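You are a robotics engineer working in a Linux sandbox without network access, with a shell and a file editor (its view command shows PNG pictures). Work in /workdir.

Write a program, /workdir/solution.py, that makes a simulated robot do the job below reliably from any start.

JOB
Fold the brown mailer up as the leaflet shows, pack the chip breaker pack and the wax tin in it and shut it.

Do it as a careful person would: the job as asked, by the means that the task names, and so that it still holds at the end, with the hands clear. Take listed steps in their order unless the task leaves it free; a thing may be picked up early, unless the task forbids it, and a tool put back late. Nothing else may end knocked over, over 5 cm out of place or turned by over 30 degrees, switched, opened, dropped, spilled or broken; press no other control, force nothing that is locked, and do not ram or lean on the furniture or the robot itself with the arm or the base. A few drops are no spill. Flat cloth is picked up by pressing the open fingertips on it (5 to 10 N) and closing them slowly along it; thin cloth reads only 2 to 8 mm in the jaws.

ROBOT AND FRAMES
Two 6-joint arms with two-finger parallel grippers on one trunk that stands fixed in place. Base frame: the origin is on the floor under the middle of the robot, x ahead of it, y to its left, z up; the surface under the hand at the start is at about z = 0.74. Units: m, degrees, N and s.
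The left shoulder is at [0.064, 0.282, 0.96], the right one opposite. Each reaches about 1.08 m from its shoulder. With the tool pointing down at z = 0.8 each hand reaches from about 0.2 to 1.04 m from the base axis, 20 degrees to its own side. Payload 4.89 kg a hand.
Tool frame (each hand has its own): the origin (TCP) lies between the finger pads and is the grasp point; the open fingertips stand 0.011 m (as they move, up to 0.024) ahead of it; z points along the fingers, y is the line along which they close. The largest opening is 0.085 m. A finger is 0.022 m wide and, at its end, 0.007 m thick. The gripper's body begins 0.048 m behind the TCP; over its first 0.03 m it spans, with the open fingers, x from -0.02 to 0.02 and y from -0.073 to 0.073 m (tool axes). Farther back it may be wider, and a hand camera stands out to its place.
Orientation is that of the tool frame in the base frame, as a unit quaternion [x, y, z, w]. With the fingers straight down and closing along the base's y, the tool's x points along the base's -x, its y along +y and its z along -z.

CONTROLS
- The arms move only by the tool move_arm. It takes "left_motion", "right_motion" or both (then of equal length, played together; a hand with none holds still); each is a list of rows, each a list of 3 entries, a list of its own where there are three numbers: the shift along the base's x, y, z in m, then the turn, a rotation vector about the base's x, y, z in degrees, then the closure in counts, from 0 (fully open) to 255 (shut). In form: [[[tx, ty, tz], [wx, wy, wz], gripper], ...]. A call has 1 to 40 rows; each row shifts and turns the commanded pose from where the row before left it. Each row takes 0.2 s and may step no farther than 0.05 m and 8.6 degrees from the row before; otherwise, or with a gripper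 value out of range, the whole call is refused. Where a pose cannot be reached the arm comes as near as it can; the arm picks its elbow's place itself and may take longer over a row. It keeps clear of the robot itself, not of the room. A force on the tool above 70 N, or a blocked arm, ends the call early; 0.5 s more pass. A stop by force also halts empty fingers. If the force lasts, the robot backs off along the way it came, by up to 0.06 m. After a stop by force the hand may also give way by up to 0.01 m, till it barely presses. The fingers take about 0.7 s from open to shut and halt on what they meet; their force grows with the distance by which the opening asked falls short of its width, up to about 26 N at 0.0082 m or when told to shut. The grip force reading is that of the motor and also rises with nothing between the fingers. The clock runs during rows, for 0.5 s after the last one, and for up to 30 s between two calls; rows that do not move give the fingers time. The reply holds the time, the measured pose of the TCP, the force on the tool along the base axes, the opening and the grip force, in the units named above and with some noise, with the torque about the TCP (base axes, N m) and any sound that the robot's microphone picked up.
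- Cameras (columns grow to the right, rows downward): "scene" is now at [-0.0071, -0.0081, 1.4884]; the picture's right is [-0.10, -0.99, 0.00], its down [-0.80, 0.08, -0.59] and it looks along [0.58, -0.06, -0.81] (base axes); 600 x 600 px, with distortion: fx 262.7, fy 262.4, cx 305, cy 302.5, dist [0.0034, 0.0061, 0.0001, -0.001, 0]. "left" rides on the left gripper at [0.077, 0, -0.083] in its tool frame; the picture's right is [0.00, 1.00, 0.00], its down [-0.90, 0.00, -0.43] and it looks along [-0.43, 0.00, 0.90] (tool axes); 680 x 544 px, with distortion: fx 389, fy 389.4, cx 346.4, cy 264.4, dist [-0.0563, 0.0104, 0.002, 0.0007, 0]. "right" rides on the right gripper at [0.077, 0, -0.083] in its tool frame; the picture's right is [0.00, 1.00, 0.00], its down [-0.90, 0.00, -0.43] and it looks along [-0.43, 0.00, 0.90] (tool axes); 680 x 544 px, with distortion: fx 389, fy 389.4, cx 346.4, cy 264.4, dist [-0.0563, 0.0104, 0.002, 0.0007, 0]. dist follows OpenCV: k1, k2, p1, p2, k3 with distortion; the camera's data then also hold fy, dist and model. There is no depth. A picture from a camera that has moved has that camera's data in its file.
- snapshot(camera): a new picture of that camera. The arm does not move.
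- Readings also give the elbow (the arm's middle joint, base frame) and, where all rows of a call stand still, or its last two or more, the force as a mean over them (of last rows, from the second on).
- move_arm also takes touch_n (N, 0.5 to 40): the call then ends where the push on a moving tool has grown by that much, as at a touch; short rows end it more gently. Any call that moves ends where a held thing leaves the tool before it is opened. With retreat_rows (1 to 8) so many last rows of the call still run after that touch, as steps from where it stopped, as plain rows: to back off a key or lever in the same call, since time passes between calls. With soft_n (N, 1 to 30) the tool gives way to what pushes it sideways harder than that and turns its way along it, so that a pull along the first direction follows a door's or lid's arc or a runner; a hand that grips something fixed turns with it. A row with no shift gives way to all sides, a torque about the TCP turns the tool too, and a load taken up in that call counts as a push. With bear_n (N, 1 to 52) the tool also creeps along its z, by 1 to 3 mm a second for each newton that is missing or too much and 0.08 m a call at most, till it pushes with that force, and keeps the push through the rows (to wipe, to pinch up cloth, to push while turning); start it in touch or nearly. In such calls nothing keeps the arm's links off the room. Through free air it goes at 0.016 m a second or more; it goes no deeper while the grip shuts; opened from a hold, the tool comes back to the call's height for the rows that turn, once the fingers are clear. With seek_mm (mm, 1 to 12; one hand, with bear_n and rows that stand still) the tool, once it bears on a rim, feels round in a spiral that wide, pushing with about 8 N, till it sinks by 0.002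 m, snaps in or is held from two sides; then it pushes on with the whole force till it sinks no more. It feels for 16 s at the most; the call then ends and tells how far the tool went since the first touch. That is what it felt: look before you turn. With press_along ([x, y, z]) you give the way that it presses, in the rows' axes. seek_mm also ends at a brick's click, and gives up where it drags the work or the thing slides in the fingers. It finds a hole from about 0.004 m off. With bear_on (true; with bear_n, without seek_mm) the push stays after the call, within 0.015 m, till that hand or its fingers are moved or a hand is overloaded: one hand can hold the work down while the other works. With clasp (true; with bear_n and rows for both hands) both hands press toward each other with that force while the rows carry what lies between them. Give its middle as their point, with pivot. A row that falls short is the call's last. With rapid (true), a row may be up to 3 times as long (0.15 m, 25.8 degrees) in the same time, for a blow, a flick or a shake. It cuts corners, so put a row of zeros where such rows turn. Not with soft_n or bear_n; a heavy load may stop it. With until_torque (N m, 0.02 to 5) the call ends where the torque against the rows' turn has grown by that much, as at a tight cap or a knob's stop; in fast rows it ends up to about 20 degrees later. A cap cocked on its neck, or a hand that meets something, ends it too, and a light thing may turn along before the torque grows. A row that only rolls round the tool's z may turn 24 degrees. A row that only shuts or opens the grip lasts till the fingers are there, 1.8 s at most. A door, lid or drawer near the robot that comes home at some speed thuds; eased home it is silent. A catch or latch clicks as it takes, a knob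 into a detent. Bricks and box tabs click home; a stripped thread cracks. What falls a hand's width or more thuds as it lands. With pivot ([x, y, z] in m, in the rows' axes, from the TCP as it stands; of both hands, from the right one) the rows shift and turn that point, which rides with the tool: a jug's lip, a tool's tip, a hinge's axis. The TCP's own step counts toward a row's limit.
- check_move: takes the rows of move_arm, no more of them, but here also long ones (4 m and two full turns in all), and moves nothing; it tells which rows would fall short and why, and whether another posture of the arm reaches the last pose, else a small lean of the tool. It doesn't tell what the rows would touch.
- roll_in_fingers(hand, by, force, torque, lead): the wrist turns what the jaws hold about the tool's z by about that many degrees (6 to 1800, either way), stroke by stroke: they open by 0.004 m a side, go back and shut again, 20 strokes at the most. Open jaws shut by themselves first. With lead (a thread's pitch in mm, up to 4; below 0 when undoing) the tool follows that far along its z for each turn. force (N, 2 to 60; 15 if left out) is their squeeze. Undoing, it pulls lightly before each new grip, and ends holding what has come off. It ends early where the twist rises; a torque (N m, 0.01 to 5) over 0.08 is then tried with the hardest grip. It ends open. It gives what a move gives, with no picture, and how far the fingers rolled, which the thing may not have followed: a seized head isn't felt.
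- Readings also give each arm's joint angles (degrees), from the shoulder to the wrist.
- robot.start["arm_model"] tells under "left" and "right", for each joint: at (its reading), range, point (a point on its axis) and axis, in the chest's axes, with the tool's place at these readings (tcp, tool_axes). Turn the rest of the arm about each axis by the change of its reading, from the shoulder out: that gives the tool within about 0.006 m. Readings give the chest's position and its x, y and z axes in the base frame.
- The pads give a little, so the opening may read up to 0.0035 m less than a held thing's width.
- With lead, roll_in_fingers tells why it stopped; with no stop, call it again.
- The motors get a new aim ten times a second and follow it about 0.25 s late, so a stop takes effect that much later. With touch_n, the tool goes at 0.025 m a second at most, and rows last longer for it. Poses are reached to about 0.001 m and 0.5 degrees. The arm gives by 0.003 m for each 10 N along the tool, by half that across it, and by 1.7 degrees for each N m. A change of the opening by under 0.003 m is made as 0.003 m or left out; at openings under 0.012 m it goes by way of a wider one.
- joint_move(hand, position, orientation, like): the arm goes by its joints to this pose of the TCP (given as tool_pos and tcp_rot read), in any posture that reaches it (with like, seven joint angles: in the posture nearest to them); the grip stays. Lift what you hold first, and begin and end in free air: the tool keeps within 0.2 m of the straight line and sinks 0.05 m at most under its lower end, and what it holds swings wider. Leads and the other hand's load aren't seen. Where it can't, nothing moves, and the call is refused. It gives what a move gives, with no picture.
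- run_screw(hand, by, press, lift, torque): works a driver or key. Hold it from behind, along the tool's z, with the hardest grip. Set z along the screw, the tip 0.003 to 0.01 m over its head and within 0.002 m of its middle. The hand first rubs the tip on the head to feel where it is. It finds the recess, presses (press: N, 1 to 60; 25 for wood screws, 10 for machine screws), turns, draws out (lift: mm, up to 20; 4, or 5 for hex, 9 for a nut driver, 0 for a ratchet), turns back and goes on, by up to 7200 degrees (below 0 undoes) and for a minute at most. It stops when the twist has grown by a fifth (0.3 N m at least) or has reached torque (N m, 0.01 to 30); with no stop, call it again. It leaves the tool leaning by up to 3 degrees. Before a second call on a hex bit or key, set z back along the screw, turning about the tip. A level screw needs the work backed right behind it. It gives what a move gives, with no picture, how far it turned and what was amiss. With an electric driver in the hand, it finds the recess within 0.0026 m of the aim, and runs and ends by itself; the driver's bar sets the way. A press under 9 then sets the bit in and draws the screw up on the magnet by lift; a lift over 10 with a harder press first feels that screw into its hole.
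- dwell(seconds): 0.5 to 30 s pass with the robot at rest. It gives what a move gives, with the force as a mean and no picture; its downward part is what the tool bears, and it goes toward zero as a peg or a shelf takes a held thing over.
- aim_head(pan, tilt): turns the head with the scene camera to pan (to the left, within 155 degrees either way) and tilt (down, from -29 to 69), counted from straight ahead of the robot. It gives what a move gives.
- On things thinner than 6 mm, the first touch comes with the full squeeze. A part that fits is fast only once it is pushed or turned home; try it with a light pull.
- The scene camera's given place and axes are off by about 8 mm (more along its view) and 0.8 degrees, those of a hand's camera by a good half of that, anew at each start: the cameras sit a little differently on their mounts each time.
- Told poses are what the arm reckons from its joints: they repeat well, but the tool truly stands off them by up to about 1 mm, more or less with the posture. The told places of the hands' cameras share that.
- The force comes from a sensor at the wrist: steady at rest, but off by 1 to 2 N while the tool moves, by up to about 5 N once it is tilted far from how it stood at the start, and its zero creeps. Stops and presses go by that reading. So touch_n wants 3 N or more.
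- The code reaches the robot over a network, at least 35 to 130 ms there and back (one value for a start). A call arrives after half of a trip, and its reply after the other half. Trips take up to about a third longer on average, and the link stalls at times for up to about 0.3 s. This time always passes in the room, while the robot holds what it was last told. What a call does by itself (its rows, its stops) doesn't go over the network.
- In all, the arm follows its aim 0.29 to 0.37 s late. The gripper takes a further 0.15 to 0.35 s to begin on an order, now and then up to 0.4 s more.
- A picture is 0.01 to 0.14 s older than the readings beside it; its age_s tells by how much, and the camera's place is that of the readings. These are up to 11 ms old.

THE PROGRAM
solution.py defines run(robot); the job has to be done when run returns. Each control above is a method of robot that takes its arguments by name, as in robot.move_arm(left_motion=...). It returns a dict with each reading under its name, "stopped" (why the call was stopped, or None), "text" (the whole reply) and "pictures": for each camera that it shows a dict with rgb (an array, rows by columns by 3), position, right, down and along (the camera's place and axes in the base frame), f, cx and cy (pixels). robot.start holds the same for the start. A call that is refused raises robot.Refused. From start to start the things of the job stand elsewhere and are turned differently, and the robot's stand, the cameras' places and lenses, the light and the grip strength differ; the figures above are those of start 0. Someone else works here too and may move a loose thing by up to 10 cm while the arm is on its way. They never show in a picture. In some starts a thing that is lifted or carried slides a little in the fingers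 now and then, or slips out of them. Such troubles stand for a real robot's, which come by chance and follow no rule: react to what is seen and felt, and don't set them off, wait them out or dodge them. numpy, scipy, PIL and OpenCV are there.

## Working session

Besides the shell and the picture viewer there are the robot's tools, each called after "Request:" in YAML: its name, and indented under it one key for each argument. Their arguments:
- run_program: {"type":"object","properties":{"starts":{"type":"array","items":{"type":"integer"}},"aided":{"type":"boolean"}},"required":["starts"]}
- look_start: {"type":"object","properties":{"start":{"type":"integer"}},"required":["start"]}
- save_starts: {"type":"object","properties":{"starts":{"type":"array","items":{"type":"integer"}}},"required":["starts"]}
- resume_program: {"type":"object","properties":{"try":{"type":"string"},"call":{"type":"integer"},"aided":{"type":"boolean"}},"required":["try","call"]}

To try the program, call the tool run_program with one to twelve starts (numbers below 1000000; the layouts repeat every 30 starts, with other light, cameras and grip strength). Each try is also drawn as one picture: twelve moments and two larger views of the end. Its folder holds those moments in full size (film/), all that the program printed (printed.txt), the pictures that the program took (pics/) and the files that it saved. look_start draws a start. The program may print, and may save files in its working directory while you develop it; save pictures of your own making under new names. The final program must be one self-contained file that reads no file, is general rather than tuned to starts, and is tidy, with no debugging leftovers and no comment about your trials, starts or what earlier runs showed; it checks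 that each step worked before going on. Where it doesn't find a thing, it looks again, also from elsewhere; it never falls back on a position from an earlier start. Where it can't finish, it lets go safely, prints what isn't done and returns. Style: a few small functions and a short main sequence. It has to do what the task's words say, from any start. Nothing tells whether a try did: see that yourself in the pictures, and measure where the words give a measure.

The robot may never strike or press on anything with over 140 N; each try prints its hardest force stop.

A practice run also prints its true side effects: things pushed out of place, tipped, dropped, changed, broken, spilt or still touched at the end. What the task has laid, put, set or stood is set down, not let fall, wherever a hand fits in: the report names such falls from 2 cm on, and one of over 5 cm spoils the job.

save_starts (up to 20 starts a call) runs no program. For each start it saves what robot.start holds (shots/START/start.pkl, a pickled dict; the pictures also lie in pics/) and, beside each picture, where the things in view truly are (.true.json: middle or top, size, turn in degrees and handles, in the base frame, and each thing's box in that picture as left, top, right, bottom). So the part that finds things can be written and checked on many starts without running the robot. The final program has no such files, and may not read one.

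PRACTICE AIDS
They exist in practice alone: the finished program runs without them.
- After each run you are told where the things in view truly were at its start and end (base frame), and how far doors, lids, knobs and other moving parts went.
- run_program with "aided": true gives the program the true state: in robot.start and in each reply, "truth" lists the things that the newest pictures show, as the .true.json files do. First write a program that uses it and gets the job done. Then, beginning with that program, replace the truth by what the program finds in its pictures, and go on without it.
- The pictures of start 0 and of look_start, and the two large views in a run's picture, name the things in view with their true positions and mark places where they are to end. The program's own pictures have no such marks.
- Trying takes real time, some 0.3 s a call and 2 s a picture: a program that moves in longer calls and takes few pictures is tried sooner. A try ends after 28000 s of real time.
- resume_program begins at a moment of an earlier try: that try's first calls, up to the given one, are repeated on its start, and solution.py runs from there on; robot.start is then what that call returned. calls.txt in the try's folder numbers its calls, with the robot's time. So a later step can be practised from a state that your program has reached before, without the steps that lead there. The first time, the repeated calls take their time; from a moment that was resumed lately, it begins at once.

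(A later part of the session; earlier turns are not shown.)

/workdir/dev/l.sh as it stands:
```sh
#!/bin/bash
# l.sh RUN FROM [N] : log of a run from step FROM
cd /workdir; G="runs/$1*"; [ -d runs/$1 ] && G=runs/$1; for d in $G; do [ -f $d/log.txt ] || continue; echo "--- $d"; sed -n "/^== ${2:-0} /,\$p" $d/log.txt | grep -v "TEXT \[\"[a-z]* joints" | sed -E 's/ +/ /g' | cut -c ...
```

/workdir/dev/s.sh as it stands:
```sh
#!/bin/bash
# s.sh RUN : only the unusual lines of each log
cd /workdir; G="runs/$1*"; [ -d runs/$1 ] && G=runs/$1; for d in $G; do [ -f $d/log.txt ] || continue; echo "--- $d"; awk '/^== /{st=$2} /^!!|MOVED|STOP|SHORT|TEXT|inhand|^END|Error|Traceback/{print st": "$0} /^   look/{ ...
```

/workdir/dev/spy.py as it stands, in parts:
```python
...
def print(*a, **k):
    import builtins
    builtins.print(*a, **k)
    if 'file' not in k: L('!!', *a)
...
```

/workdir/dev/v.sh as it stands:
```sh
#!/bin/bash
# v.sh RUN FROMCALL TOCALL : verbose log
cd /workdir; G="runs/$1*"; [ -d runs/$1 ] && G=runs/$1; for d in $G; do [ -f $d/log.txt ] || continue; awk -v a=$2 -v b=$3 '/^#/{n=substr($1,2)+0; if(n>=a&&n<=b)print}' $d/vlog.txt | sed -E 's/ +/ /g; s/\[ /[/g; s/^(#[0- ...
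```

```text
truly, at the end (base frame, m): brown mailer middle [0.376, -0.03, 0.748], turned -98.0 degrees; chip breaker pack middle [0.455, 0.295, 0.748], turned -64.0 degrees; brown mailer inside top [0.38, -0.03, 0.749], turned -98.0 degrees; wax tin middle [0.527, -0.272, 0.748], turned -101.0 degrees; brown mailer left front ear middle [0.336, 0.096, 0.782], turned to -0.1 degrees (shut 90.0, open 0.0); brown mailer right front ear middle [0.303, -0.139, 0.782], turned to -0.1 degrees (shut 90.0, open 0.0); brown mailer right inner wall middle [0.349, -0.221, 0.748], turned to -0.0 degrees (shut 90.0, open 0.0); brown mailer left inner wall middle [0.402, 0.162, 0.748], turned to -0.0 degrees (shut 90.0, open 0.0); brown mailer left wall top middle [0.398, 0.13, 0.748], turned to -0.0 degrees (shut 90.0, open 0.0); brown mailer right wall top middle [0.353, -0.189, 0.748], turned to -0.0 degrees (shut 90.0, open 0.0); brown mailer left outer wall middle [0.393, 0.097, 0.748], turned to 0.0 degrees (shut 90.0, open 0.0); brown mailer right outer wall middle [0.358, -0.156, 0.748], turned to 0.1 degrees (shut 90.0, open 0.0); brown mailer left back ear middle [0.473, 0.077, 0.742], turned to 0.1 degrees (shut 90.0, open 0.0); brown mailer right back ear middle [0.44, -0.158, 0.742], turned to 0.2 degrees (shut 90.0, open 0.0); brown mailer front wall middle [0.32, -0.022, 0.783], turned to 77.8 degrees (shut 90.0, open 0.0); brown mailer right lid wing middle [0.524, -0.16, 0.743], turned to -0.3 degrees (shut 90.0, open 0.0)
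truly, parts that move: brown mailer right lid wing turns from 90 (shut) to 0 (open) degrees: 0 at the start, -0.3 to 0.3 on the way, -0.3 at the end; brown mailer right back ear turns from 90 (shut) to 0 (open) degrees: 0 at the start, 0 to 0.2 on the way, 0.2 at the end; brown mailer lid turns from 90 (shut) to 0 (open) degrees: 0 at the start, -4.7 to 0.4 on the way, -3.4 at the end; brown mailer tuck flap turns from 90 (shut) to 0 (open) degrees: -0 at the start, -0.6 to -0 on the way, -0.6 at the end; brown mailer right wall top turns from 90 (shut) to 0 (open) degrees: -0 at the start, -0 to -0 on the way, -0 at the end; brown mailer right outer wall turns from 90 (shut) to 0 (open) degrees: -0 at the start, -0 to 1.6 on the way, 0.1 at the end; brown mailer right inner wall turns from 90 (shut) to 0 (open) degrees: -0 at the start, -0 to -0 on the way, -0 at the end; brown mailer back wall turns from 90 (shut) to 0 (open) degrees: 0 at the start, 0 to 36.6 on the way, 2.9 at the end
raise_back_wall: the back wall stands at only 5 degrees
raise_back_wall: the back wall stands at only 5 degrees
raise_back_wall: the back wall stands at only 4 degrees
raise_back_wall: the back wall stands at only 4 degrees
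Stopped: raise_back_wall keeps failing. Not done: raise_back_wall, set_back_wall, make_room_at_sides, fold_ears, fold_ears, raise_side, lock_side, raise_side, lock_side, pack_breakers, pack_tin, fold_wing, fold_wing, bend_tuck, shut_lid

start 8: the program ran to its end; ended at 873 s after 389 calls; force stops 0; side effects: none; picture: runs/049_start8/film.png
truly, at the start (base frame, m): brown mailer middle [0.483, 0.024, 0.741], turned -96.0 degrees; chip breaker pack middle [0.687, 0.286, 0.748], turned -11.0 degrees; brown mailer inside top [0.487, 0.024, 0.743], turned -96.0 degrees; wax tin middle [0.566, -0.334, 0.748], turned 76.0 degrees; brown mailer left wall top middle [0.499, 0.184, 0.741], turned to 0.0 degrees (shut 90.0, open 0.0); brown mailer left inner wall middle [0.503, 0.216, 0.741], turned to 0.0 degrees (shut 90.0, open 0.0); brown mailer left outer wall middle [0.496, 0.152, 0.741], turned to -0.0 degrees (shut 90.0, open 0.0); brown mailer left back ear middle [0.577, 0.134, 0.741], turned to 0.0 degrees (shut 90.0, open 0.0); brown mailer left front ear middle [0.413, 0.151, 0.741], turned to -0.0 degrees (shut 90.0, open 0.0); brown mailer left lid wing middle [0.659, 0.116, 0.741], turned to 0.0 degrees (shut 90.0, open 0.0); brown mailer back wall middle [0.567, 0.016, 0.741], turned to -0.0 degrees (shut 90.0, open 0.0); brown mailer front wall middle [0.4, 0.033, 0.741], turned to 0.0 degrees (shut 90.0, open 0.0); short lattice strip middle [0.603, 0.407, 0.75], turned -2.0 degrees; walnut brace middle [0.448, 0.407, 0.75], turned 2.0 degrees; brown mailer lid middle [0.648, 0.008, 0.741], turned to -0.0 degrees (shut 90.0, open 0.0); brown mailer right inner wall middle [0.464, -0.168, 0.741], turned to 0.0 degrees (shut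 90.0, open 0.0)
truly, at the end (base frame, m): brown mailer middle [0.518, -0.011, 0.741], turned -94.0 degrees; chip breaker pack middle [0.521, -0.013, 0.751], turned -94.0 degrees; brown mailer inside top [0.522, -0.011, 0.743], turned -94.0 degrees; wax tin middle [0.521, -0.011, 0.767], turned 76.0 degrees; brown mailer left wall top middle [0.524, 0.084, 0.801], turned to 86.9 degrees (shut 90.0, open 0.0); brown mailer right wall top middle [0.512, -0.106, 0.801], turned to 89.9 degrees (shut 90.0, open 0.0); brown mailer left lid wing middle [0.524, 0.074, 0.778], turned to 96.6 degrees (shut 90.0, open 0.0); brown mailer left outer wall middle [0.525, 0.088, 0.771], turned to 89.5 degrees (shut 90.0, open 0.0); brown mailer right lid wing middle [0.513, -0.094, 0.778], turned to 98.0 degrees (shut 90.0, open 0.0); brown mailer right outer wall middle [0.512, -0.109, 0.771], turned to 89.5 degrees (shut 90.0, open 0.0); brown mailer left inner wall middle [0.524, 0.081, 0.772], turned to 92.4 degrees (shut 90.0, open 0.0); brown mailer right inner wall middle [0.513, -0.102, 0.772], turned to 89.4 degrees (shut 90.0, open 0.0); brown mailer right back ear middle [0.542, -0.107, 0.769], turned to 89.5 degrees (shut 90.0, open 0.0); brown mailer left front ear middle [0.494, 0.086, 0.77], turned to 89.5 degrees (shut 90.0, open 0.0); brown mailer right front ear middle [0.482, -0.104, 0.77], turned to 89.5 degrees (shut 90.0, open 0.0); brown mailer lid middle [0.519, -0.011, 0.8], turned to 89.7 degrees (shut 90.0, open 0.0)
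truly, parts that move: brown mailer left wall top turns from 90 (shut) to 0 (open) degrees: 0 at the start, 0 to 88.5 on the way, 86.9 at the end; brown mailer left inner wall turns from 90 (shut) to 0 (open) degrees: 0 at the start, 0 to 112.5 on the way, 92.4 at the end; brown mailer left outer wall turns from 90 (shut) to 0 (open) degrees: -0 at the start, -0.2 to 90.4 on the way, 89.5 at the end; brown mailer left back ear turns from 90 (shut) to 0 (open) degrees: 0 at the start, -1.1 to 154.1 on the way, 90.7 at the end; brown mailer left front ear turns from 90 (shut) to 0 (open) degrees: -0 at the start, -0.1 to 156.5 on the way, 89.5 at the end; brown mailer left lid wing turns from 90 (shut) to 0 (open) degrees: 0 at the start, 0 to 162.7 on the way, 96.6 at the end; brown mailer back wall turns from 90 (shut) to 0 (open) degrees: -0 at the start, -0 to 135.2 on the way, 91.2 at the end; brown mailer front wall turns from 90 (shut) to 0 (open) degrees: 0 at the start, 0 to 131.4 on the way, 89.2 at the end
The mailer is folded, packed and shut.

start 10: the program ran to its end; ended at 941 s after 415 calls; force stops 0; side effects: none; picture: runs/049_start10/film.png
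truly, at the start (base frame, m): brown mailer middle [0.552, -0.039, 0.741], turned -74.0 degrees; chip breaker pack middle [0.744, 0.272, 0.748], turned -16.0 degrees; brown mailer inside top [0.556, -0.038, 0.743], turned -74.0 degrees; wax tin middle [0.76, -0.294, 0.748], turned 123.0 degrees; brown mailer right inner wall middle [0.606, -0.224, 0.741], turned to 0.0 degrees (shut 90.0, open 0.0); brown mailer right wall top middle [0.597, -0.193, 0.741], turned to 0.0 degrees (shut 90.0, open 0.0); brown mailer right outer wall middle [0.588, -0.162, 0.741], turned to -0.0 degrees (shut 90.0, open 0.0); brown mailer right back ear middle [0.664, -0.13, 0.741], turned to 0.0 degrees (shut 90.0, open 0.0); brown mailer left inner wall middle [0.499, 0.147, 0.741], turned to 0.0 degrees (shut 90.0, open 0.0); brown mailer right lid wing middle [0.742, -0.097, 0.741], turned to 0.0 degrees (shut 90.0, open 0.0); brown mailer right front ear middle [0.506, -0.175, 0.741], turned to -0.0 degrees (shut 90.0, open 0.0); brown mailer left wall top middle [0.508, 0.116, 0.741], turned to 0.0 degrees (shut 90.0, open 0.0); brown mailer left outer wall middle [0.517, 0.084, 0.741], turned to -0.0 degrees (shut 90.0, open 0.0); brown mailer left back ear middle [0.598, 0.098, 0.741], turned to 0.0 degrees (shut 90.0, open 0.0); brown mailer left front ear middle [0.44, 0.053, 0.741], turned to -0.0 degrees (shut 90.0, open 0.0); brown mailer left lid wing middle [0.682, 0.112, 0.741], turned to 0.0 degrees (shut 90.0, open 0.0)
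truly, at the end (base frame, m): brown mailer middle [0.599, -0.055, 0.741], turned -86.0 degrees; chip breaker pack middle [0.601, -0.058, 0.751], turned -86.0 degrees; brown mailer inside top [0.603, -0.054, 0.743], turned -86.0 degrees; wax tin middle [0.606, -0.053, 0.767], turned 123.0 degrees; brown mailer right wall top middle [0.607, -0.15, 0.8], turned to 92.2 degrees (shut 90.0, open 0.0); brown mailer left wall top middle [0.592, 0.04, 0.801], turned to 86.2 degrees (shut 90.0, open 0.0); brown mailer right outer wall middle [0.607, -0.153, 0.771], turned to 89.5 degrees (shut 90.0, open 0.0); brown mailer right lid wing middle [0.607, -0.138, 0.777], turned to 99.1 degrees (shut 90.0, open 0.0); brown mailer right inner wall middle [0.607, -0.146, 0.771], turned to 87.1 degrees (shut 90.0, open 0.0); brown mailer left outer wall middle [0.592, 0.044, 0.771], turned to 89.5 degrees (shut 90.0, open 0.0); brown mailer right back ear middle [0.636, -0.147, 0.769], turned to 89.5 degrees (shut 90.0, open 0.0); brown mailer left lid wing middle [0.594, 0.029, 0.777], turned to 98.7 degrees (shut 90.0, open 0.0); brown mailer left inner wall middle [0.592, 0.036, 0.772], turned to 93.1 degrees (shut 90.0, open 0.0); brown mailer right front ear middle [0.576, -0.152, 0.77], turned to 89.5 degrees (shut 90.0, open 0.0); brown mailer lid middle [0.6, -0.055, 0.798], turned to 91.2 degrees (shut 90.0, open 0.0); brown mailer back wall middle [0.653, -0.051, 0.771], turned to 91.2 degrees (shut 90.0, open 0.0)
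truly, parts that move: brown mailer right inner wall turns from 90 (shut) to 0 (open) degrees: 0 at the start, -0.1 to 119.1 on the way, 87.1 at the end; brown mailer right wall top turns from 90 (shut) to 0 (open) degrees: 0 at the start, -0.1 to 98.6 on the way, 92.2 at the end; brown mailer right outer wall turns from 90 (shut) to 0 (open) degrees: -0 at the start, -0.1 to 90.5 on the way, 89.5 at the end; brown mailer right back ear turns from 90 (shut) to 0 (open) degrees: 0 at the start, -1.2 to 156 on the way, 89.5 at the end; brown mailer left inner wall turns from 90 (shut) to 0 (open) degrees: 0 at the start, 0 to 118.3 on the way, 93.1 at the end; brown mailer right lid wing turns from 90 (shut) to 0 (open) degrees: 0 at the start, -0.8 to 166.6 on the way, 99.1 at the end; brown mailer right front ear turns from 90 (shut) to 0 (open) degrees: -0 at the start, -0.2 to 157.4 on the way, 89.5 at the end; brown mailer left wall top turns from 90 (shut) to 0 (open) degrees: 0 at the start, 0 to 97.1 on the way, 86.2 at the end
pack_breakers: the chip breaker pack is not well held
The mailer is folded, packed and shut.

start 12: the program ran to its end; ended at 955 s after 423 calls; force stops 0; side effects: none; picture: runs/049_start12/film.png
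truly, at the start (base frame, m): brown mailer middle [0.365, 0.076, 0.741], turned -99.0 degrees; chip breaker pack middle [0.544, 0.304, 0.748], turned -118.0 degrees; brown mailer inside top [0.369, 0.076, 0.743], turned -99.0 degrees; wax tin middle [0.543, -0.27, 0.748], turned 38.0 degrees; ball of twine middle [0.855, -0.26, 0.775], turned -90.0 degrees; mailer leaflet middle [0.795, 0.029, 0.873], turned -88.0 degrees; brown mailer left inner wall middle [0.396, 0.267, 0.741], turned to 0.0 degrees (shut 90.0, open 0.0); brown mailer left back ear middle [0.465, 0.18, 0.741], turned to 0.0 degrees (shut 90.0, open 0.0); brown mailer left wall top middle [0.391, 0.235, 0.741], turned to 0.0 degrees (shut 90.0, open 0.0); brown mailer left outer wall middle [0.386, 0.203, 0.741], turned to -0.0 degrees (shut 90.0, open 0.0); brown mailer left lid wing middle [0.547, 0.157, 0.741], turned to 0.0 degrees (shut 90.0, open 0.0); brown mailer right lid wing middle [0.512, -0.057, 0.741], turned to 0.0 degrees (shut 90.0, open 0.0); brown mailer left front ear middle [0.303, 0.206, 0.741], turned to -0.0 degrees (shut 90.0, open 0.0); brown mailer tuck flap middle [0.606, 0.037, 0.741], turned to -0.0 degrees (shut 90.0, open 0.0); short lattice strip middle [0.503, 0.507, 0.75], turned -2.0 degrees; brown mailer back wall middle [0.448, 0.063, 0.741], turned to -0.0 degrees (shut 90.0, open 0.0)
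truly, at the end (base frame, m): brown mailer middle [0.431, 0.034, 0.741], turned -91.0 degrees; chip breaker pack middle [0.429, 0.032, 0.751], turned -91.0 degrees; brown mailer inside top [0.435, 0.034, 0.743], turned -91.0 degrees; wax tin middle [0.434, 0.035, 0.767], turned 39.0 degrees; brown mailer right wall top middle [0.43, -0.062, 0.8], turned to 92.2 degrees (shut 90.0, open 0.0); brown mailer left wall top middle [0.432, 0.129, 0.801], turned to 89.2 degrees (shut 90.0, open 0.0); brown mailer right outer wall middle [0.43, -0.065, 0.771], turned to 89.5 degrees (shut 90.0, open 0.0); brown mailer right lid wing middle [0.431, -0.05, 0.777], turned to 98.6 degrees (shut 90.0, open 0.0); brown mailer left outer wall middle [0.432, 0.132, 0.771], turned to 89.5 degrees (shut 90.0, open 0.0); brown mailer right inner wall middle [0.43, -0.058, 0.771], turned to 87.1 degrees (shut 90.0, open 0.0); brown mailer left lid wing middle [0.433, 0.117, 0.777], turned to 98.7 degrees (shut 90.0, open 0.0); brown mailer right back ear middle [0.459, -0.062, 0.769], turned to 89.5 degrees (shut 90.0, open 0.0); brown mailer left inner wall middle [0.432, 0.125, 0.772], turned to 90.1 degrees (shut 90.0, open 0.0); brown mailer right front ear middle [0.399, -0.061, 0.77], turned to 89.5 degrees (shut 90.0, open 0.0); brown mailer left front ear middle [0.401, 0.129, 0.77], turned to 89.6 degrees (shut 90.0, open 0.0); brown mailer lid middle [0.431, 0.034, 0.798], turned to 91.2 degrees (shut 90.0, open 0.0)
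truly, parts that move: brown mailer left inner wall turns from 90 (shut) to 0 (open) degrees: 0 at the start, 0 to 116.7 on the way, 90.1 at the end; brown mailer left back ear turns from 90 (shut) to 0 (open) degrees: 0 at the start, -1.1 to 153.6 on the way, 90.5 at the end; brown mailer left wall top turns from 90 (shut) to 0 (open) degrees: 0 at the start, 0 to 95.1 on the way, 89.2 at the end; brown mailer left outer wall turns from 90 (shut) to 0 (open) degrees: -0 at the start, -0.1 to 90.4 on the way, 89.5 at the end; brown mailer left lid wing turns from 90 (shut) to 0 (open) degrees: 0 at the start, 0 to 166.2 on the way, 98.7 at the end; brown mailer right lid wing turns from 90 (shut) to 0 (open) degrees: 0 at the start, -1.6 to 165.5 on the way, 98.6 at the end; brown mailer left front ear turns from 90 (shut) to 0 (open) degrees: -0 at the start, -0.1 to 158.7 on the way, 89.6 at the end; brown mailer tuck flap turns from 90 (shut) to 0 (open) degrees: -0 at the start, -0 to 109.1 on the way, 88.3 at the end
pack_breakers: the chip breaker pack is not well held
The mailer is folded, packed and shut.

start 13: the program ran to its end; ended at 801 s after 319 calls; force stops 0; side effects: none; picture: runs/049_start13/film.png
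truly, at the start (base frame, m): brown mailer middle [0.396, 0.09, 0.741], turned -78.0 degrees; chip breaker pack middle [0.615, 0.318, 0.748], turned 166.0 degrees; brown mailer inside top [0.4, 0.09, 0.743], turned -78.0 degrees; wax tin middle [0.524, -0.225, 0.748], turned -167.0 degrees; short lattice strip middle [0.503, 0.457, 0.75], turned -2.0 degrees; short lattice strip middle [0.507, 0.503, 0.75], turned -1.0 degrees; short lattice strip middle [0.511, 0.549, 0.75], turned 0.0 degrees; short lattice strip middle [0.515, 0.595, 0.75], turned 1.0 degrees; brown mailer left lid wing middle [0.536, 0.23, 0.741], turned to 0.0 degrees (shut 90.0, open 0.0); brown mailer right inner wall middle [0.436, -0.099, 0.741], turned to 0.0 degrees (shut 90.0, open 0.0); brown mailer right back ear middle [0.501, -0.01, 0.741], turned to 0.0 degrees (shut 90.0, open 0.0); walnut brace middle [0.348, 0.457, 0.75], turned 2.0 degrees; brown mailer right wall top middle [0.429, -0.068, 0.741], turned to 0.0 degrees (shut 90.0, open 0.0); walnut brace middle [0.345, 0.503, 0.75], turned 1.0 degrees; brown mailer right lid wing middle [0.581, 0.018, 0.741], turned to 0.0 degrees (shut 90.0, open 0.0); brown mailer right outer wall middle [0.423, -0.036, 0.741], turned to -0.0 degrees (shut 90.0, open 0.0)
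truly, at the end (base frame, m): brown mailer middle [0.453, 0.087, 0.741], turned -90.0 degrees; chip breaker pack middle [0.615, 0.318, 0.748], turned 166.0 degrees; brown mailer inside top [0.457, 0.087, 0.743], turned -90.0 degrees; wax tin middle [0.524, -0.225, 0.748], turned -167.0 degrees; brown mailer left lid wing middle [0.532, 0.196, 0.851], turned to 0.1 degrees (shut 90.0, open 0.0); brown mailer right lid wing middle [0.532, -0.022, 0.851], turned to -1.3 degrees (shut 90.0, open 0.0); brown mailer tuck flap middle [0.549, 0.087, 0.926], turned to 0.8 degrees (shut 90.0, open 0.0); brown mailer left inner wall middle [0.453, 0.194, 0.802], turned to 71.4 degrees (shut 90.0, open 0.0); brown mailer left wall top middle [0.453, 0.222, 0.791], turned to 42.2 degrees (shut 90.0, open 0.0); brown mailer lid middle [0.532, 0.087, 0.85], turned to -1.0 degrees (shut 90.0, open 0.0); brown mailer left back ear middle [0.49, 0.182, 0.774], turned to 89.8 degrees (shut 90.0, open 0.0); brown mailer left outer wall middle [0.453, 0.204, 0.765], turned to 51.3 degrees (shut 90.0, open 0.0); brown mailer left front ear middle [0.417, 0.182, 0.774], turned to 90.0 degrees (shut 90.0, open 0.0); brown mailer right back ear middle [0.489, -0.007, 0.774], turned to 91.8 degrees (shut 90.0, open 0.0); brown mailer right front ear middle [0.416, -0.006, 0.774], turned to 93.0 degrees (shut 90.0, open 0.0); brown mailer right inner wall middle [0.452, -0.106, 0.743], turned to -0.0 degrees (shut 90.0, open 0.0)
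truly, parts that move: brown mailer left lid wing turns from 90 (shut) to 0 (open) degrees: 0 at the start, 0 to 0.2 on the way, 0.1 at the end; brown mailer right inner wall turns from 90 (shut) to 0 (open) degrees: 0 at the start, -0.1 to 0 on the way, -0 at the end; brown mailer right back ear turns from 90 (shut) to 0 (open) degrees: 0 at the start, -1.3 to 154.7 on the way, 91.8 at the end; brown mailer right wall top turns from 90 (shut) to 0 (open) degrees: 0 at the start, -0.1 to 0.6 on the way, 0.3 at the end; brown mailer right lid wing turns from 90 (shut) to 0 (open) degrees: 0 at the start, -1.5 to 3.8 on the way, -1.3 at the end; brown mailer right outer wall turns from 90 (shut) to 0 (open) degrees: -0 at the start, -0.1 to 1.4 on the way, 0.7 at the end; brown mailer left back ear turns from 90 (shut) to 0 (open) degrees: 0 at the start, -1.2 to 153.9 on the way, 89.8 at the end; brown mailer left inner wall turns from 90 (shut) to 0 (open) degrees: 0 at the start, 0 to 120 on the way, 71.4 at the end
lock_side: the left outer wall stands at only 40 degrees
lock_side: the left outer wall stands at only 51 degrees
lock_side: the left outer wall stands at only 51 degrees
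lock_side: the left outer wall stands at only 51 degrees
Stopped: lock_side keeps failing. Not done: lock_side, raise_side, lock_side, pack_breakers, pack_tin, fold_wing, fold_wing, bend_tuck, shut_lid
```

```bash
cd /workdir; dev/s.sh 049 12; for r in 049_start3 049_start7 049_start4 049_start6 049_start2 049_start8 049_start10 049_start12 049_start13 049_start18; do echo $r; grep -E "break_back_crease:[0-9]+>pry" runs/$r/vlog.txt | tail -3 | sed -E 's/ +/ /g; s/\[ /[/g; s/break_back_crease:[0-9]+>//' | cut -c1-190; done
```

```text
--- runs/049_start10
13: STOP #239 row 16 (right hand): the held thing left the tool lock_side:1023>roll_in:993
14: inhand #275 chip breaker pack [-1.6 -0. 19.6] tilt 0
14: STOP #276 row 11 (left hand): the held thing left the tool pack_breakers:1181>pack:1171>lay_in:1132>carry:1086
14: !! pack_breakers: the chip breaker pack is not well held
15: inhand #330 wax tin [-0.7 0.2 16.1] tilt 0
15: inhand #335 chip breaker pack [ 1.9 -6.3 49. ] tilt 0
15: inhand #336 chip breaker pack [ 2.8 -6.3 33.1] tilt 0
19: STOP #404 row 25 (right hand): the held thing left the tool shut_lid:1262
19: !! The mailer is folded, packed and shut.
19: END #415 t=940 bacwal=91 frowal=89 Lbacear=91 Lfroear=91 Linnwal=93 Loutwal=90 Lwaltop=86 Lwin=99 lid=91 Rbacear=90 Rfroear=90 Rinnwal=87 Routwal=90 Rwaltop=92 Rwin=99 tuc=88
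--- runs/049_start12
13: STOP #251 row 20 (right hand): the held thing left the tool lock_side:1023>roll_in:993
14: MOVED #285 chip breaker pack by [29. 21. 0.] yaw 0.0 tilt 0 pack_breakers:1181>pack:1169>pick:1078
14: MOVED #286 chip breaker pack by [48. 35. 0.] yaw 0.0 tilt 0 pack_breakers:1181>pack:1169>pick:1079
14: !! pack_breakers: the chip breaker pack is not well held
14: inhand #309 chip breaker pack [ 0.5 0.3 17.5] tilt 0
15: inhand #341 wax tin [-0.6 0.1 16.2] tilt 0
15: inhand #346 chip breaker pack [ 4.9 -3.2 47.8] tilt 0
15: inhand #347 chip breaker pack [ 4.5 -3.2 32.2] tilt 0
19: STOP #412 row 25 (right hand): the held thing left the tool shut_lid:1262
19: !! The mailer is folded, packed and shut.
19: END #423 t=955 bacwal=91 frowal=89 Lbacear=90 Lfroear=90 Linnwal=90 Loutwal=90 Lwaltop=89 Lwin=99 lid=91 Rbacear=90 Rfroear=90 Rinnwal=87 Routwal=90 Rwaltop=92 Rwin=99 tuc=88
--- runs/049_start13
11: !! lock_side: the left outer wall stands at only 40 degrees
11: !! lock_side: the left outer wall stands at only 51 degrees
11: SHORT #274 left [ 3.3 -1.9 -3. ] 1deg lock_side:1024>latch:1004
11: SHORT #283 left [ 2.5 -2.5 -3.1] 1deg lock_side:1029>verify:782>withdraw:697
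11: SHORT #284 left [ 2.5 -2.5 -3.1] 1deg lock_side:1029>verify:784>look:672>view_from:646
11: !! lock_side: the left outer wall stands at only 51 degrees
11: SHORT #286 left [ 2.3 -2.5 -2.9] 0deg withdraw:697
11: SHORT #295 left [ 2.7 -2.5 -2.8] 0deg lock_side:1019>hold_ears:960>look:672>view_from:646
11: SHORT #297 left [ 2.5 -2.5 -2.9] 0deg lock_side:1022>crown:969
11: SHORT #298 left [ 2.8 -2.8 -3.4] 1deg lock_side:1022>crown:970
11: SHORT #301 left [ 3.2 -2.3 -3.3] 1deg lock_side:1022>crown:974
11: SHORT #304 left [ 3.5 -1.8 -3.3] 1deg lock_side:1023>roll_in:993
--- runs/049_start18
14: inhand #290 chip breaker pack [-0.8 -1. 19.6] tilt 0
14: inhand #295 chip breaker pack [-2. -0.7 19.9] tilt 1
15: inhand #321 wax tin [ 0.3 -0.6 16.4] tilt 4
15: inhand #322 wax tin [-0.5 -0.5 15.6] tilt 3
15: inhand #323 wax tin [-0.2 0.1 16.6] tilt 3
15: inhand #326 chip breaker pack [ 2.9 -4.9 49.5] tilt 0
15: inhand #326 wax tin [-0.6 -0.3 16.5] tilt 3
15: inhand #327 chip breaker pack [ 2.9 -5.1 33.7] tilt 0
15: inhand #327 wax tin [-0.6 -0.5 15.7] tilt 3
19: STOP #392 row 25 (right hand): the held thing left the tool shut_lid:1262
19: !! The mailer is folded, packed and shut.
19: END #403 t=950 bacwal=91 frowal=89 Lbacear=91 Lfroear=90 Linnwal=88 Loutwal=90 Lwaltop=91 Lwin=96 lid=91 Rbacear=90 Rfroear=90 Rinnwal=87 Routwal=90 Rwaltop=92 Rwin=98 tuc=88
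--- runs/049_start2
14: STOP #267 row 5 (left hand): the held thing left the tool pack_breakers:1181>pack:1171>lay_in:1130>carry:1086
14: !! pack_breakers: the chip breaker pack is not well held
14: inhand #289 chip breaker pack [ 0.2 0.4 19.6] tilt 0
15: inhand #320 wax tin [-0.6 -0.7 17. ] tilt 0
15: inhand #325 chip breaker pack [ 1. -5. 48.8] tilt 0
15: inhand #326 chip breaker pack [ 1.1 -5.2 33. ] tilt 0
19: STOP #392 row 25 (right hand): the held thing left the tool shut_lid:1262
19: !! The mailer is folded, packed and shut.
19: END #403 t=896 bacwal=91 frowal=89 Lbacear=91 Lfroear=91 Linnwal=89 Loutwal=90 Lwaltop=90 Lwin=98 lid=91 Rbacear=90 Rfroear=90 Rinnwal=86 Routwal=90 Rwaltop=93 Rwin=99 tuc=88
--- runs/049_start3
5: !! raise_back_wall: the back wall stands at only 5 degrees
5: !! raise_back_wall: the back wall stands at only 5 degrees
5: !! raise_back_wall: the back wall stands at only 5 degrees
5: !! raise_back_wall: the back wall stands at only 5 degrees
5: !! Stopped: raise_back_wall keeps failing. Not done: raise_back_wall, set_back_wall, make_room_at_sides, fold_ears, fold_ears, raise_side, lock_side, raise_side, lock_side, pack_breakers,
5: END #132 t=276 bacwal=3 frowal=78 Lbacear=0 Lfroear=-0 Linnwal=-0 Loutwal=0 Lwaltop=-0 Lwin=0 lid=-4 Rbacear=0 Rfroear=-0 Rinnwal=-0 Routwal=0 Rwaltop=-0 Rwin=-0 tuc=-1
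--- runs/049_start4
13: STOP #263 row 20 (right hand): the held thing left the tool lock_side:1023>roll_in:993
14: inhand #299 chip breaker pack [-0.7 0.7 18.5] tilt 0
14: inhand #304 chip breaker pack [-0.6 0.4 19. ] tilt 1
15: inhand #329 wax tin [-0.4 -0.6 16.9] tilt 0
15: inhand #334 chip breaker pack [ 2.1 -4.8 49.2] tilt 0
15: inhand #335 chip breaker pack [ 2.2 -3.9 33.2] tilt 0
19: !! The mailer is folded, packed and shut.
19: END #409 t=905 bacwal=91 frowal=89 Lbacear=90 Lfroear=90 Linnwal=89 Loutwal=90 Lwaltop=91 Lwin=97 lid=90 Rbacear=90 Rfroear=90 Rinnwal=87 Routwal=90 Rwaltop=92 Rwin=99 tuc=89
--- runs/049_start6
14: inhand #268 chip breaker pack [-0.8 0.4 19.7] tilt 0
15: inhand #299 wax tin [-1.4 0.4 17.1] tilt 0
15: inhand #304 chip breaker pack [ 0.6 -1.4 49.5] tilt 0
15: inhand #305 chip breaker pack [ 0.6 -2.5 33.9] tilt 0
19: STOP #372 row 25 (right hand): the held thing left the tool shut_lid:1262
19: !! The mailer is folded, packed and shut.
19: END #383 t=874 bacwal=91 frowal=89 Lbacear=90 Lfroear=91 Linnwal=89 Loutwal=90 Lwaltop=90 Lwin=97 lid=91 Rbacear=90 Rfroear=90 Rinnwal=87 Routwal=90 Rwaltop=92 Rwin=98 tuc=88
--- runs/049_start7
5: !! raise_back_wall: the back wall stands at only 5 degrees
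5: !! raise_back_wall: the back wall stands at only 5 degrees
5: !! raise_back_wall: the back wall stands at only 4 degrees
5: !! raise_back_wall: the back wall stands at only 4 degrees
5: !! Stopped: raise_back_wall keeps failing. Not done: raise_back_wall, set_back_wall, make_room_at_sides, fold_ears, fold_ears, raise_side, lock_side, raise_side, lock_side, pack_breakers,
5: END #127 t=280 bacwal=3 frowal=78 Lbacear=0 Lfroear=-0 Linnwal=-0 Loutwal=0 Lwaltop=-0 Lwin=0 lid=-3 Rbacear=0 Rfroear=-0 Rinnwal=-0 Routwal=0 Rwaltop=-0 Rwin=-0 tuc=-1
--- runs/049_start8
13: STOP #241 row 18 (right hand): the held thing left the tool lock_side:1023>roll_in:993
14: inhand #276 chip breaker pack [-0.6 0.1 18.4] tilt 0
15: inhand #306 wax tin [-0.6 0.9 17.2] tilt 0
15: inhand #311 chip breaker pack [-0.4 -1.6 48.9] tilt 0
15: inhand #312 chip breaker pack [-0. -2. 33.4] tilt 0
19: !! The mailer is folded, packed and shut.
19: END #389 t=873 bacwal=91 frowal=89 Lbacear=91 Lfroear=91 Linnwal=92 Loutwal=90 Lwaltop=87 Lwin=97 lid=90 Rbacear=90 Rfroear=90 Rinnwal=89 Routwal=90 Rwaltop=90 Rwin=98 tuc=90
049_start3
#37 pry:801>push:596 r [32.9 -121.5 0.5] F[1.8 -10.7 0.8] w0.0 l [26.3 90.4 5.2] F[-5.2 0.2 24. ] w0.0 
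#38 pry:808 r [33. -82.5 107.2] F[3.2 -11. 5.3] w0.0 l [26.3 90.5 5.3] F[-4.8 1.6 23.7] w0.0 bacwal=36 frowal=9
#40 pry:812 r [33.1 -129.9 3.5] F[0.3 0.3 0.1] w0.0 l [26.3 90.6 5.2] F[-4.2 1. 24.1] w0.0 bacwal=12 frowal=1
049_start7
#35 pry:801>push:596 r [32.5 -121.5 0.1] F[1.3 -8.4 0.2] w0.0 l [25.8 89. 4.6] F[-6.4 -1.4 25.8] w0.0 
#36 pry:808 r [32.7 -83.1 106.6] F[2.9 -7.7 3.4] w0.0 l [25.9 89.5 4.7] F[-6. -0.1 25.2] w0.0 bacwal=36 frowal=8 Routwal=2
#38 pry:812 r [32.1 -130.5 3.3] F[-0.2 0.5 -0.3] w0.0 l [26.1 89.5 4.6] F[-4.8 -0.4 25.2] w0.0 bacwal=12 frowal=1
049_start4
#48 pry:801>push:596 r [30.1 -122. 0.8] F[0.3 -9. 0.9] w0.0 l [30.1 76.3 4.4] F[-5.9 -2. 24.6] w0.0 
#49 pry:808 r [30.4 -83.4 106.6] F[2.8 -7.2 4.1] w0.0 l [30.1 77.2 4.6] F[-5.2 0.3 24.3] w0.0 bacwal=37 frowal=7 Loutwal=2 Routwal=3
#51 pry:812 r [29.6 -132.2 3.7] F[0.3 0.7 0.5] w0.0 l [30.2 77.1 4.5] F[-4.5 0.1 24.5] w0.0 bacwal=12 frowal=1
049_start6
#33 pry:801>push:596 r [32.8 -122.7 0.2] F[-0.4 -8.6 1.5] w0.0 l [26.7 87.8 4.5] F[-6.7 -0.4 26.4] w0.0 
#34 pry:808 r [32.3 -83.6 106.5] F[2.8 -9.3 4.8] w0.0 l [26.8 88.3 4.6] F[-6.6 1.1 25.7] w0.0 bacwal=35 frowal=10
#36 pry:812 r [32.9 -131.9 3.1] F[0.3 -0.2 0.5] w0.0 l [27. 88.7 4.5] F[-5.7 0.8 25.8] w0.0 bacwal=12 frowal=1
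049_start2
#46 pry:801>push:596 r [32.9 -123.1 0.2] F[-0.2 -8.3 1. ] w0.0 l [27.7 89. 4.5] F[-6.7 -0.7 23.9] w0.0 
#47 pry:808 r [33.1 -84.6 107.2] F[1.9 -9.3 4.7] w0.0 l [27.8 89.6 4.5] F[-4.6 1.3 25.5] w0.0 bacwal=37 frowal=7
#49 pry:812 r [32.5 -133.3 3.9] F[-0.1 0.3 -0.2] w0.0 l [27.9 89.6 4.5] F[-4. 0.7 25.8] w0.0 bacwal=13 frowal=1
049_start8
#48 pry:801>push:596 r [31.1 -121.8 0.1] F[0.7 -8.6 -0.1] w0.0 l [25.6 88.7 4.4] F[-5.9 -0.5 25. ] w0.0 
#49 pry:808 r [31.6 -83. 106.6] F[1.9 -9. 4.4] w0.0 l [25.5 89.4 4.6] F[-5.1 1.6 24.4] w0.0 bacwal=36 frowal=8
#51 pry:812 r [31.6 -130.8 3. ] F[0.2 0. -0.2] w0.0 l [25.6 89.4 4.6] F[-4.4 0.9 25. ] w0.0 bacwal=12 frowal=1
049_start10
#46 pry:801>push:596 r [30.9 -123.6 -0. ] F[0.4 -9.3 1.2] w0.0 l [30. 88.2 4.8] F[-5.8 -0.4 23.6] w0.0 
#47 pry:808 r [31.1 -84.8 106.7] F[1.2 -10. 5. ] w0.0 l [30.5 89. 4.8] F[-4.7 1.3 22.6] w0.0 bacwal=36 frowal=8
#49 pry:812 r [30.4 -132.9 3.5] F[-0.4 -1. -0.9] w0.0 l [30.6 89.1 4.8] F[-4.6 1. 23.5] w0.0 bacwal=12 frowal=1
049_start12
#47 pry:801>push:596 r [33.3 -121.8 0.3] F[0.3 -9.3 2.3] w0.0 l [29.8 87.9 4.5] F[-5.2 -0.7 23.7] w0.0 
#48 pry:808 r [33.3 -82.9 107.2] F[4. -9.5 5.7] w0.0 l [30. 88.4 4.7] F[-4.4 1.7 22.7] w0.0 bacwal=37 frowal=8
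#50 pry:812 r [32.5 -131.3 3.8] F[0.2 0.7 -0.2] w0.0 l [30.2 88.5 4.6] F[-3.8 1.2 22.9] w0.0 bacwal=12 frowal=1
049_start13
#50 pry:801>push:596 r [30.4 -121.3 0.2] F[1.9 -9.1 0.9] w0.0 l [29.3 88.4 4.5] F[-4.9 0. 24.2] w0.0 
#51 pry:808 r [31. -82.4 107.3] F[1.9 -9.7 5.3] w0.0 l [29.5 89.1 4.6] F[-3.8 2.9 23.3] w0.0 bacwal=37 frowal=8
#53 pry:812 r [30.3 -130.1 3.2] F[1. -0.5 -0.1] w0.0 l [29.6 89. 4.5] F[-3.4 1.8 24. ] w0.0 bacwal=13 frowal=1
049_start18
#59 pry:801>push:596 r [32.8 -122.4 1.5] F[0.5 -9.6 1.5] w0.0 l [28.4 87.6 4.7] F[-3.9 -0.3 24. ] w0.0 
#60 pry:808 r [32.6 -83.4 107.4] F[2.1 -7.8 3.9] w0.0 l [28.5 88.1 4.8] F[-3.1 1.3 23.9] w0.0 bacwal=36 frowal=8
#62 pry:812 r [32.7 -132. 4.8] F[-0.4 0.2 0.4] w0.0 l [28.7 88.4 4.8] F[-2.9 0.6 24.1] w0.0 bacwal=12 frowal=1
```

```bash
cd /workdir; W=200 dev/v.sh 049_start3 40 78 | sed -E 's/>(pry|press|push|withdraw|view_from):[0-9]+//g'; echo; W=200 dev/v.sh 049_start6 37 72 | sed -E 's/>(pry|press|push|withdraw|view_from):[0-9]+//g' | tail -22; W=200 dev/l.sh 049_start3 3 14
```

```text
#40 823 r [33.1 -129.9 3.5] F[0.3 0.3 0.1] w0.0 l [26.3 90.6 5.2] F[-4.2 1. 24.1] w0.0 bacwal=12 frowal=1
#41 697 r [200.2 10.8 279.9] F[0.3 -0.9 0.1] w0.0 l [26.4 90.5 5.2] F[-4.3 1.1 24.2] w0.0 
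#42 697 l [-200.2 10. 279.2] F[0.7 1. -1.3] w0.0 
#43 836 l [14.8 25.2 67.6] F[-0.2 -0. -0.6] w0.0 
#44 836 l [14.9 24.9 14.8] F[-0.1 -0.1 -0.2] w0.0 
#45 836 l [17.2 24.4 6.5] F[-5. -1.3 11.7] w0.0 bacwal=4 lid=-5
#46 836 l [17.6 24.4 6.2] F[-8.6 -2.9 24. ] w0.0 
#47 836 l [17.6 24.4 6.2] F[-9.3 -4.2 27.2] w0.0 
#48 836 r [199.9 10.6 280. ] F[-0.5 -1.2 -0.3] w0.0 l [17.7 24.4 6.2] F[-8.7 -3.9 27. ] w0.0 
#50 838 r [30.9 -105.9 6.9] F[-0.5 0.5 0.6] w0.0 l [15.7 23. 6.1] F[-8.1 -4.3 27.4] w0.0 
#51 838 r [31.4 -105.8 2.6] F[0.6 -1.6 1.9] w0.0 l [15.8 23. 6.1] F[-8.2 -3.2 26.5] w0.0 
#52 838 r [31.4 -105.8 2.6] F[1.8 -0.8 4.4] w0.0 l [15.8 23. 6.1] F[-7.9 -3.7 26.7] w0.0 
#53 838 r [31.7 -130.8 0.2] F[-0.4 -0.6 -1.4] w0.0 l [15.9 23.1 6.1] F[-7.4 -3.6 26.7] w0.0 
#54 838 r [31.3 -122.1 0.4] F[1.8 -9.7 2.6] w0.0 l [16.1 23.4 6.1] F[-6.9 -1.9 26.1] w0.0 
#55 838 r [31.6 -121.6 0.4] F[1.5 -11.5 4.1] w0.0 l [16.3 23.8 6. ] F[-6.1 -0.6 25.7] w0.0 
#56 838 r [31.6 -121.6 0.4] F[1.7 -11.9 4.5] w0.0 l [16.4 23.9 6. ] F[-5.9 -0.6 25.5] w0.0 
#57 838 r [32. -121.2 0.3] F[1.9 -14.3 5. ] w0.0 l [16.4 24.6 6.1] F[-5.2 1.4 24.9] w0.0 
#58 838 r [32.4 -107.2 37.6] F[4.3 -14.5 5.2] w0.0 l [17. 25.2 5.9] F[-5.1 4.7 24.3] w0.0 frowal=39
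#60 838 r [32. -129. 2.6] F[0. -0.6 -0.2] w0.0 l [17.1 25.4 5.9] F[-5. 4.3 25. ] w0.0 frowal=18
#61 841 r [32.8 -25.8 41.9] F[0.9 -4.7 0. ] w0.0 l [17.3 25.4 5.9] F[-4.3 4.1 24.4] w0.0 frowal=133
#63 843 r [60.5 -94.6 110.5] F[0.4 -0.7 -0.7] w0.0 l [17.5 25.2 5.9] F[-3.7 4.3 24.8] w0.0 frowal=78
#64 844 r [200.7 10.5 280.4] F[0. -1.8 0.1] w0.0 l [17.6 25.4 6. ] F[-4. 3.2 25.1] w0.0 
#65 844 r [200.6 10.4 280.2] F[0.3 -1.8 -0.3] w0.0 l [17.6 25.3 6. ] F[-3.7 3.6 24.6] w0.0 
#67 697 r [200.1 10. 280.5] F[0.3 -1.5 -0.6] w0.0 l [15.9 22.8 6. ] F[-4.1 3.8 25. ] w0.0 
#68 697 l [-199.6 9.9 281. ] F[0.3 0.7 -1.2] w0.0 
#69 854 l [35. -0.4 118.6] F[-0.4 1. -1.1] w0.0 bacwal=9 lid=-2
#70 854 l [35.5 0.2 16. ] F[-0.3 1.1 -1.4] w0.0 
#71 854 l [38.1 0.9 6. ] F[-3.2 -1.4 9.3] w0.0 bacwal=3 lid=-4
#72 854 l [38.3 1. 5.7] F[-7. -3.7 19.7] w0.0 
#73 854 l [38.8 1.2 5.3] F[-9. -5.1 27. ] w0.0 
#74 854 r [200.1 9.9 280.6] F[0.4 -1.6 -0.5] w0.0 l [38.9 1.2 5.3] F[-9.1 -5.1 26.8] w0.0 
#76 855 r [109.4 225.6 3.9] F[-0.6 -1.2 -0.6] w0.0 l [37.9 1. 5.3] F[-10.1 -5.5 27.3] w0.0 
#77 856 r [95.6 57.1 134.4] F[0.7 -1.7 -0.6] w0.0 l [38.3 1.1 5.4] F[-6.6 -4.7 26.8] w0.0 

#46 838 r [32.9 -106.4 6.8] F[0.1 -0.2 -0.1] w0.0 l [15.9 24.6 5.3] F[-10.2 -2. 27.9] w0.0 
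#47 838 r [32.5 -105.8 2.8] F[0.2 -0.9 4.3] w0.0 l [15.9 24.7 5.3] F[-9.9 -2.4 27.2] w0.0 
#48 838 r [32.7 -130.9 0.1] F[-0.1 0.1 -0.1] w0.0 l [16. 24.7 5.3] F[-9.2 -2.3 27.5] w0.0 
#49 838 r [32.6 -122.9 0.6] F[0.8 -8.5 1.3] w0.0 l [16.3 24.9 5.3] F[-8.5 -0.6 26.6] w0.0 
#50 838 r [33.2 -121.8 0.5] F[2.2 -12.3 5.2] w0.0 l [16.9 25.5 5.4] F[-6.7 1.4 25.2] w0.0 
#51 838 r [33.3 -108.1 37.5] F[2.2 -13.8 5. ] w0.0 l [17.2 27.1 5.4] F[-6. 4.5 23.9] w0.0 frowal=38
#53 838 r [32.8 -129.4 2.9] F[-0.2 0.3 0.2] w0.0 l [17.2 27.2 5.4] F[-4.9 4. 24.7] w0.0 frowal=18
#54 841 r [32.2 -25.9 41.7] F[-1.2 -3.5 0.7] w0.0 l [17.4 27.2 5.4] F[-4.3 4.6 24.5] w0.0 frowal=133
#56 843 r [60.1 -94.7 109.9] F[-0.4 0.2 -0.4] w0.0 l [17.7 27. 5.4] F[-3.3 4.4 24.8] w0.0 frowal=79
#57 844 r [200.1 10.7 280.3] F[-0.9 -0.8 -0.7] w0.0 l [17.7 27. 5.4] F[-3.5 4. 24.6] w0.0 
#58 844 r [200. 10.5 279.9] F[-0.7 -0.5 -0.9] w0.0 l [18. 26.7 5.3] F[-3.2 3.9 25.2] w0.0 
#60 697 r [199.4 10.3 280.5] F[-0.8 -0.5 -0.7] w0.0 l [15.9 24.1 5.3] F[-3.1 4.1 25.4] w0.0 
#61 697 l [-200. 10.3 280.2] F[-0.1 -0.1 -0.3] w0.0 
#62 854 l [35. -0. 118.7] F[-0.2 0.1 0.6] w0.0 
#63 854 l [34.7 0.1 15.7] F[0.1 0.3 0.9] w0.0 
#64 854 l [38.7 1.4 5.2] F[-2.7 -1.6 8.4] w0.0 
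#65 854 l [39.2 1.6 5. ] F[-7.6 -3.4 19.1] w0.0 
#66 854 l [39.3 1.7 4.9] F[-9.1 -4. 26.4] w0.0 
#67 854 r [199.3 10.5 280.3] F[-0.2 -0.5 -0.5] w0.0 l [39.4 1.8 4.9] F[-8.9 -4.3 26.3] w0.0 
#69 855 r [108.5 225.6 3.7] F[-0.5 -0.4 0.4] w0.0 l [38.4 2.1 4.6] F[-8.8 -4.5 26.5] w0.0 
#70 856 r [94.7 58. 134.3] F[0.5 0.9 -0.8] w0.0 l [38.7 2.2 4.6] F[-7.8 -3.6 26. ] w0.0 bacwal=89 lid=8 Rwin=4
#72 858 r [144.9 167.4 194. ] F[-0.8 -0.7 -0.8] w0.0 l [39. 2.4 4.6] F[-6.5 -3.4 25.9] w0.0 bacwal=44 lid=1 Rwin=1
--- runs/049_start3
== 3 break_back_crease () #21 t=30
 look r #28 err [ 0.9 -0.7 0.6] [0.97] 
== 4 raise_front_wall () #42 t=69
 look r #49 err [ 1.1 -0.9 0.5] [0.83] bacwal=19(4)
 look r #66 err [ 0.8 -0.6 0.4] [0.83] frowal=79(78) bacwal=17(4)
== 5 raise_back_wall () #68 t=126
 look r #75 err [ 0.8 -0.5 0.2] [0.95] 
 look r #82 err [ 0.6 -0.6 0.1] [0.96] bacwal=5(3)
!! raise_back_wall: the back wall stands at only 5 degrees
 look r #91 err [ 0.5 -0.4 0.2] [0.95] 
 look r #98 err [ 0.7 -0.8 0.3] [0.94] bacwal=5(3)
!! raise_back_wall: the back wall stands at only 5 degrees
 look r #107 err [ 0.8 -0.5 0.3] [0.97] 
 look r #114 err [ 0.6 -0.5 0. ] [0.95] bacwal=5(3)
```

```bash
cd /workdir; for r in runs/04[89]_*; do echo -n "$r: "; awk '/^== 3/{p=1} /^== 6/{p=0} p&&/^#/{s=""; for(i=1;i<=NF;i++) if($i~/^(bacwal|lid|tuc)=/) s=s" "$i; if(s!="") printf "%s%s |",$1,s}' $r/vlog.txt | sed 's/bacwal/b/g; s/lid/l/g' | cut -c1-170; echo; done | grep .
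```

```text
runs/048_start11: #57 b=36 |#59 b=12 |#94 b=90 l=8 |#96 b=44 l=1 |
runs/048_start14: #48 b=36 |#50 b=12 |#104 b=90 l=8 |#106 b=44 l=1 |
runs/048_start17: #48 b=36 |#50 b=12 |#84 b=90 l=8 |#86 b=44 l=1 |
runs/048_start18: #59 b=36 |#61 b=12 |#96 b=90 l=8 |#98 b=44 l=1 |
runs/048_start24: #46 b=37 |#48 b=12 |#83 b=90 l=8 |#85 b=44 l=1 |
runs/048_start27: #50 b=37 |#52 b=12 |#89 b=90 l=8 |#91 b=44 l=1 |
runs/048_start28: #50 b=37 |#52 b=13 |#89 b=90 l=8 |#91 b=44 l=1 |
runs/048_start4: #50 b=37 |#52 b=12 |#86 b=89 l=8 |#88 b=44 l=1 |
runs/048_start5: #59 b=37 |#61 b=13 |#94 b=90 l=8 |#96 b=44 l=1 |
runs/049_start10: #47 b=36 |#49 b=12 |#85 b=89 l=9 |#87 b=44 l=1 |
runs/049_start12: #48 b=37 |#50 b=12 |#84 b=90 l=8 |#86 b=44 l=1 |
runs/049_start13: #51 b=37 |#53 b=13 |#91 b=90 l=8 |#93 b=44 l=1 |
runs/049_start18: #60 b=36 |#62 b=12 |#96 b=90 l=8 |#98 b=44 l=1 |
runs/049_start2: #47 b=37 |#49 b=13 |#84 b=90 l=8 |#86 b=44 l=1 |
runs/049_start3: #38 b=36 |#40 b=12 |#45 b=4 l=-5 |#69 b=9 l=-2 |#71 b=3 l=-4 |#85 b=8 l=-2 |#87 b=3 l=-4 |#101 b=8 l=-2 |#103 b=3 l=-4 |#117 b=8 l=-2 |#119 b=3 l=-4 |
runs/049_start4: #49 b=37 |#51 b=12 |#87 b=90 l=8 |#89 b=44 l=1 |
runs/049_start6: #34 b=35 |#36 b=12 |#70 b=89 l=8 |#72 b=44 l=1 |
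runs/049_start7: #36 b=36 |#38 b=12 |#43 b=4 l=-5 |#66 b=9 l=-2 |#68 b=3 l=-4 |#82 b=8 l=-2 |#84 b=3 l=-4 |#98 b=8 l=-2 |#100 b=3 l=-4 |#113 b=8 l=-2 |#115 b=3 l=-4 |
runs/049_start8: #49 b=36 |#51 b=12 |#88 b=90 l=8 |#90 b=44 l=1 |
```

```bash
cd /workdir; python3 - <<'P'
import cv2,numpy as np
ims=[cv2.imread(f'runs/{r}/view_{c:03d}.png') for r,c in (('049_start3',75),('049_start7',73),('049_start6',68)) ]
import glob
print(sorted(glob.glob('runs/049_start7/view_0[5-8]*.png')))
ims=[i for i in ims if i is not None]
cv2.imwrite('v/a.png',np.hstack(ims))
P
```

```text
['runs/049_start7/view_063.png', 'runs/049_start7/view_072.png', 'runs/049_start7/view_079.png', 'runs/049_start7/view_088.png'][ WARN:0@0.043] global loadsave.cpp:275 findDecoder imread_('runs/049_start7/view_073.png'): can't open/read file: check file path/integrity
```

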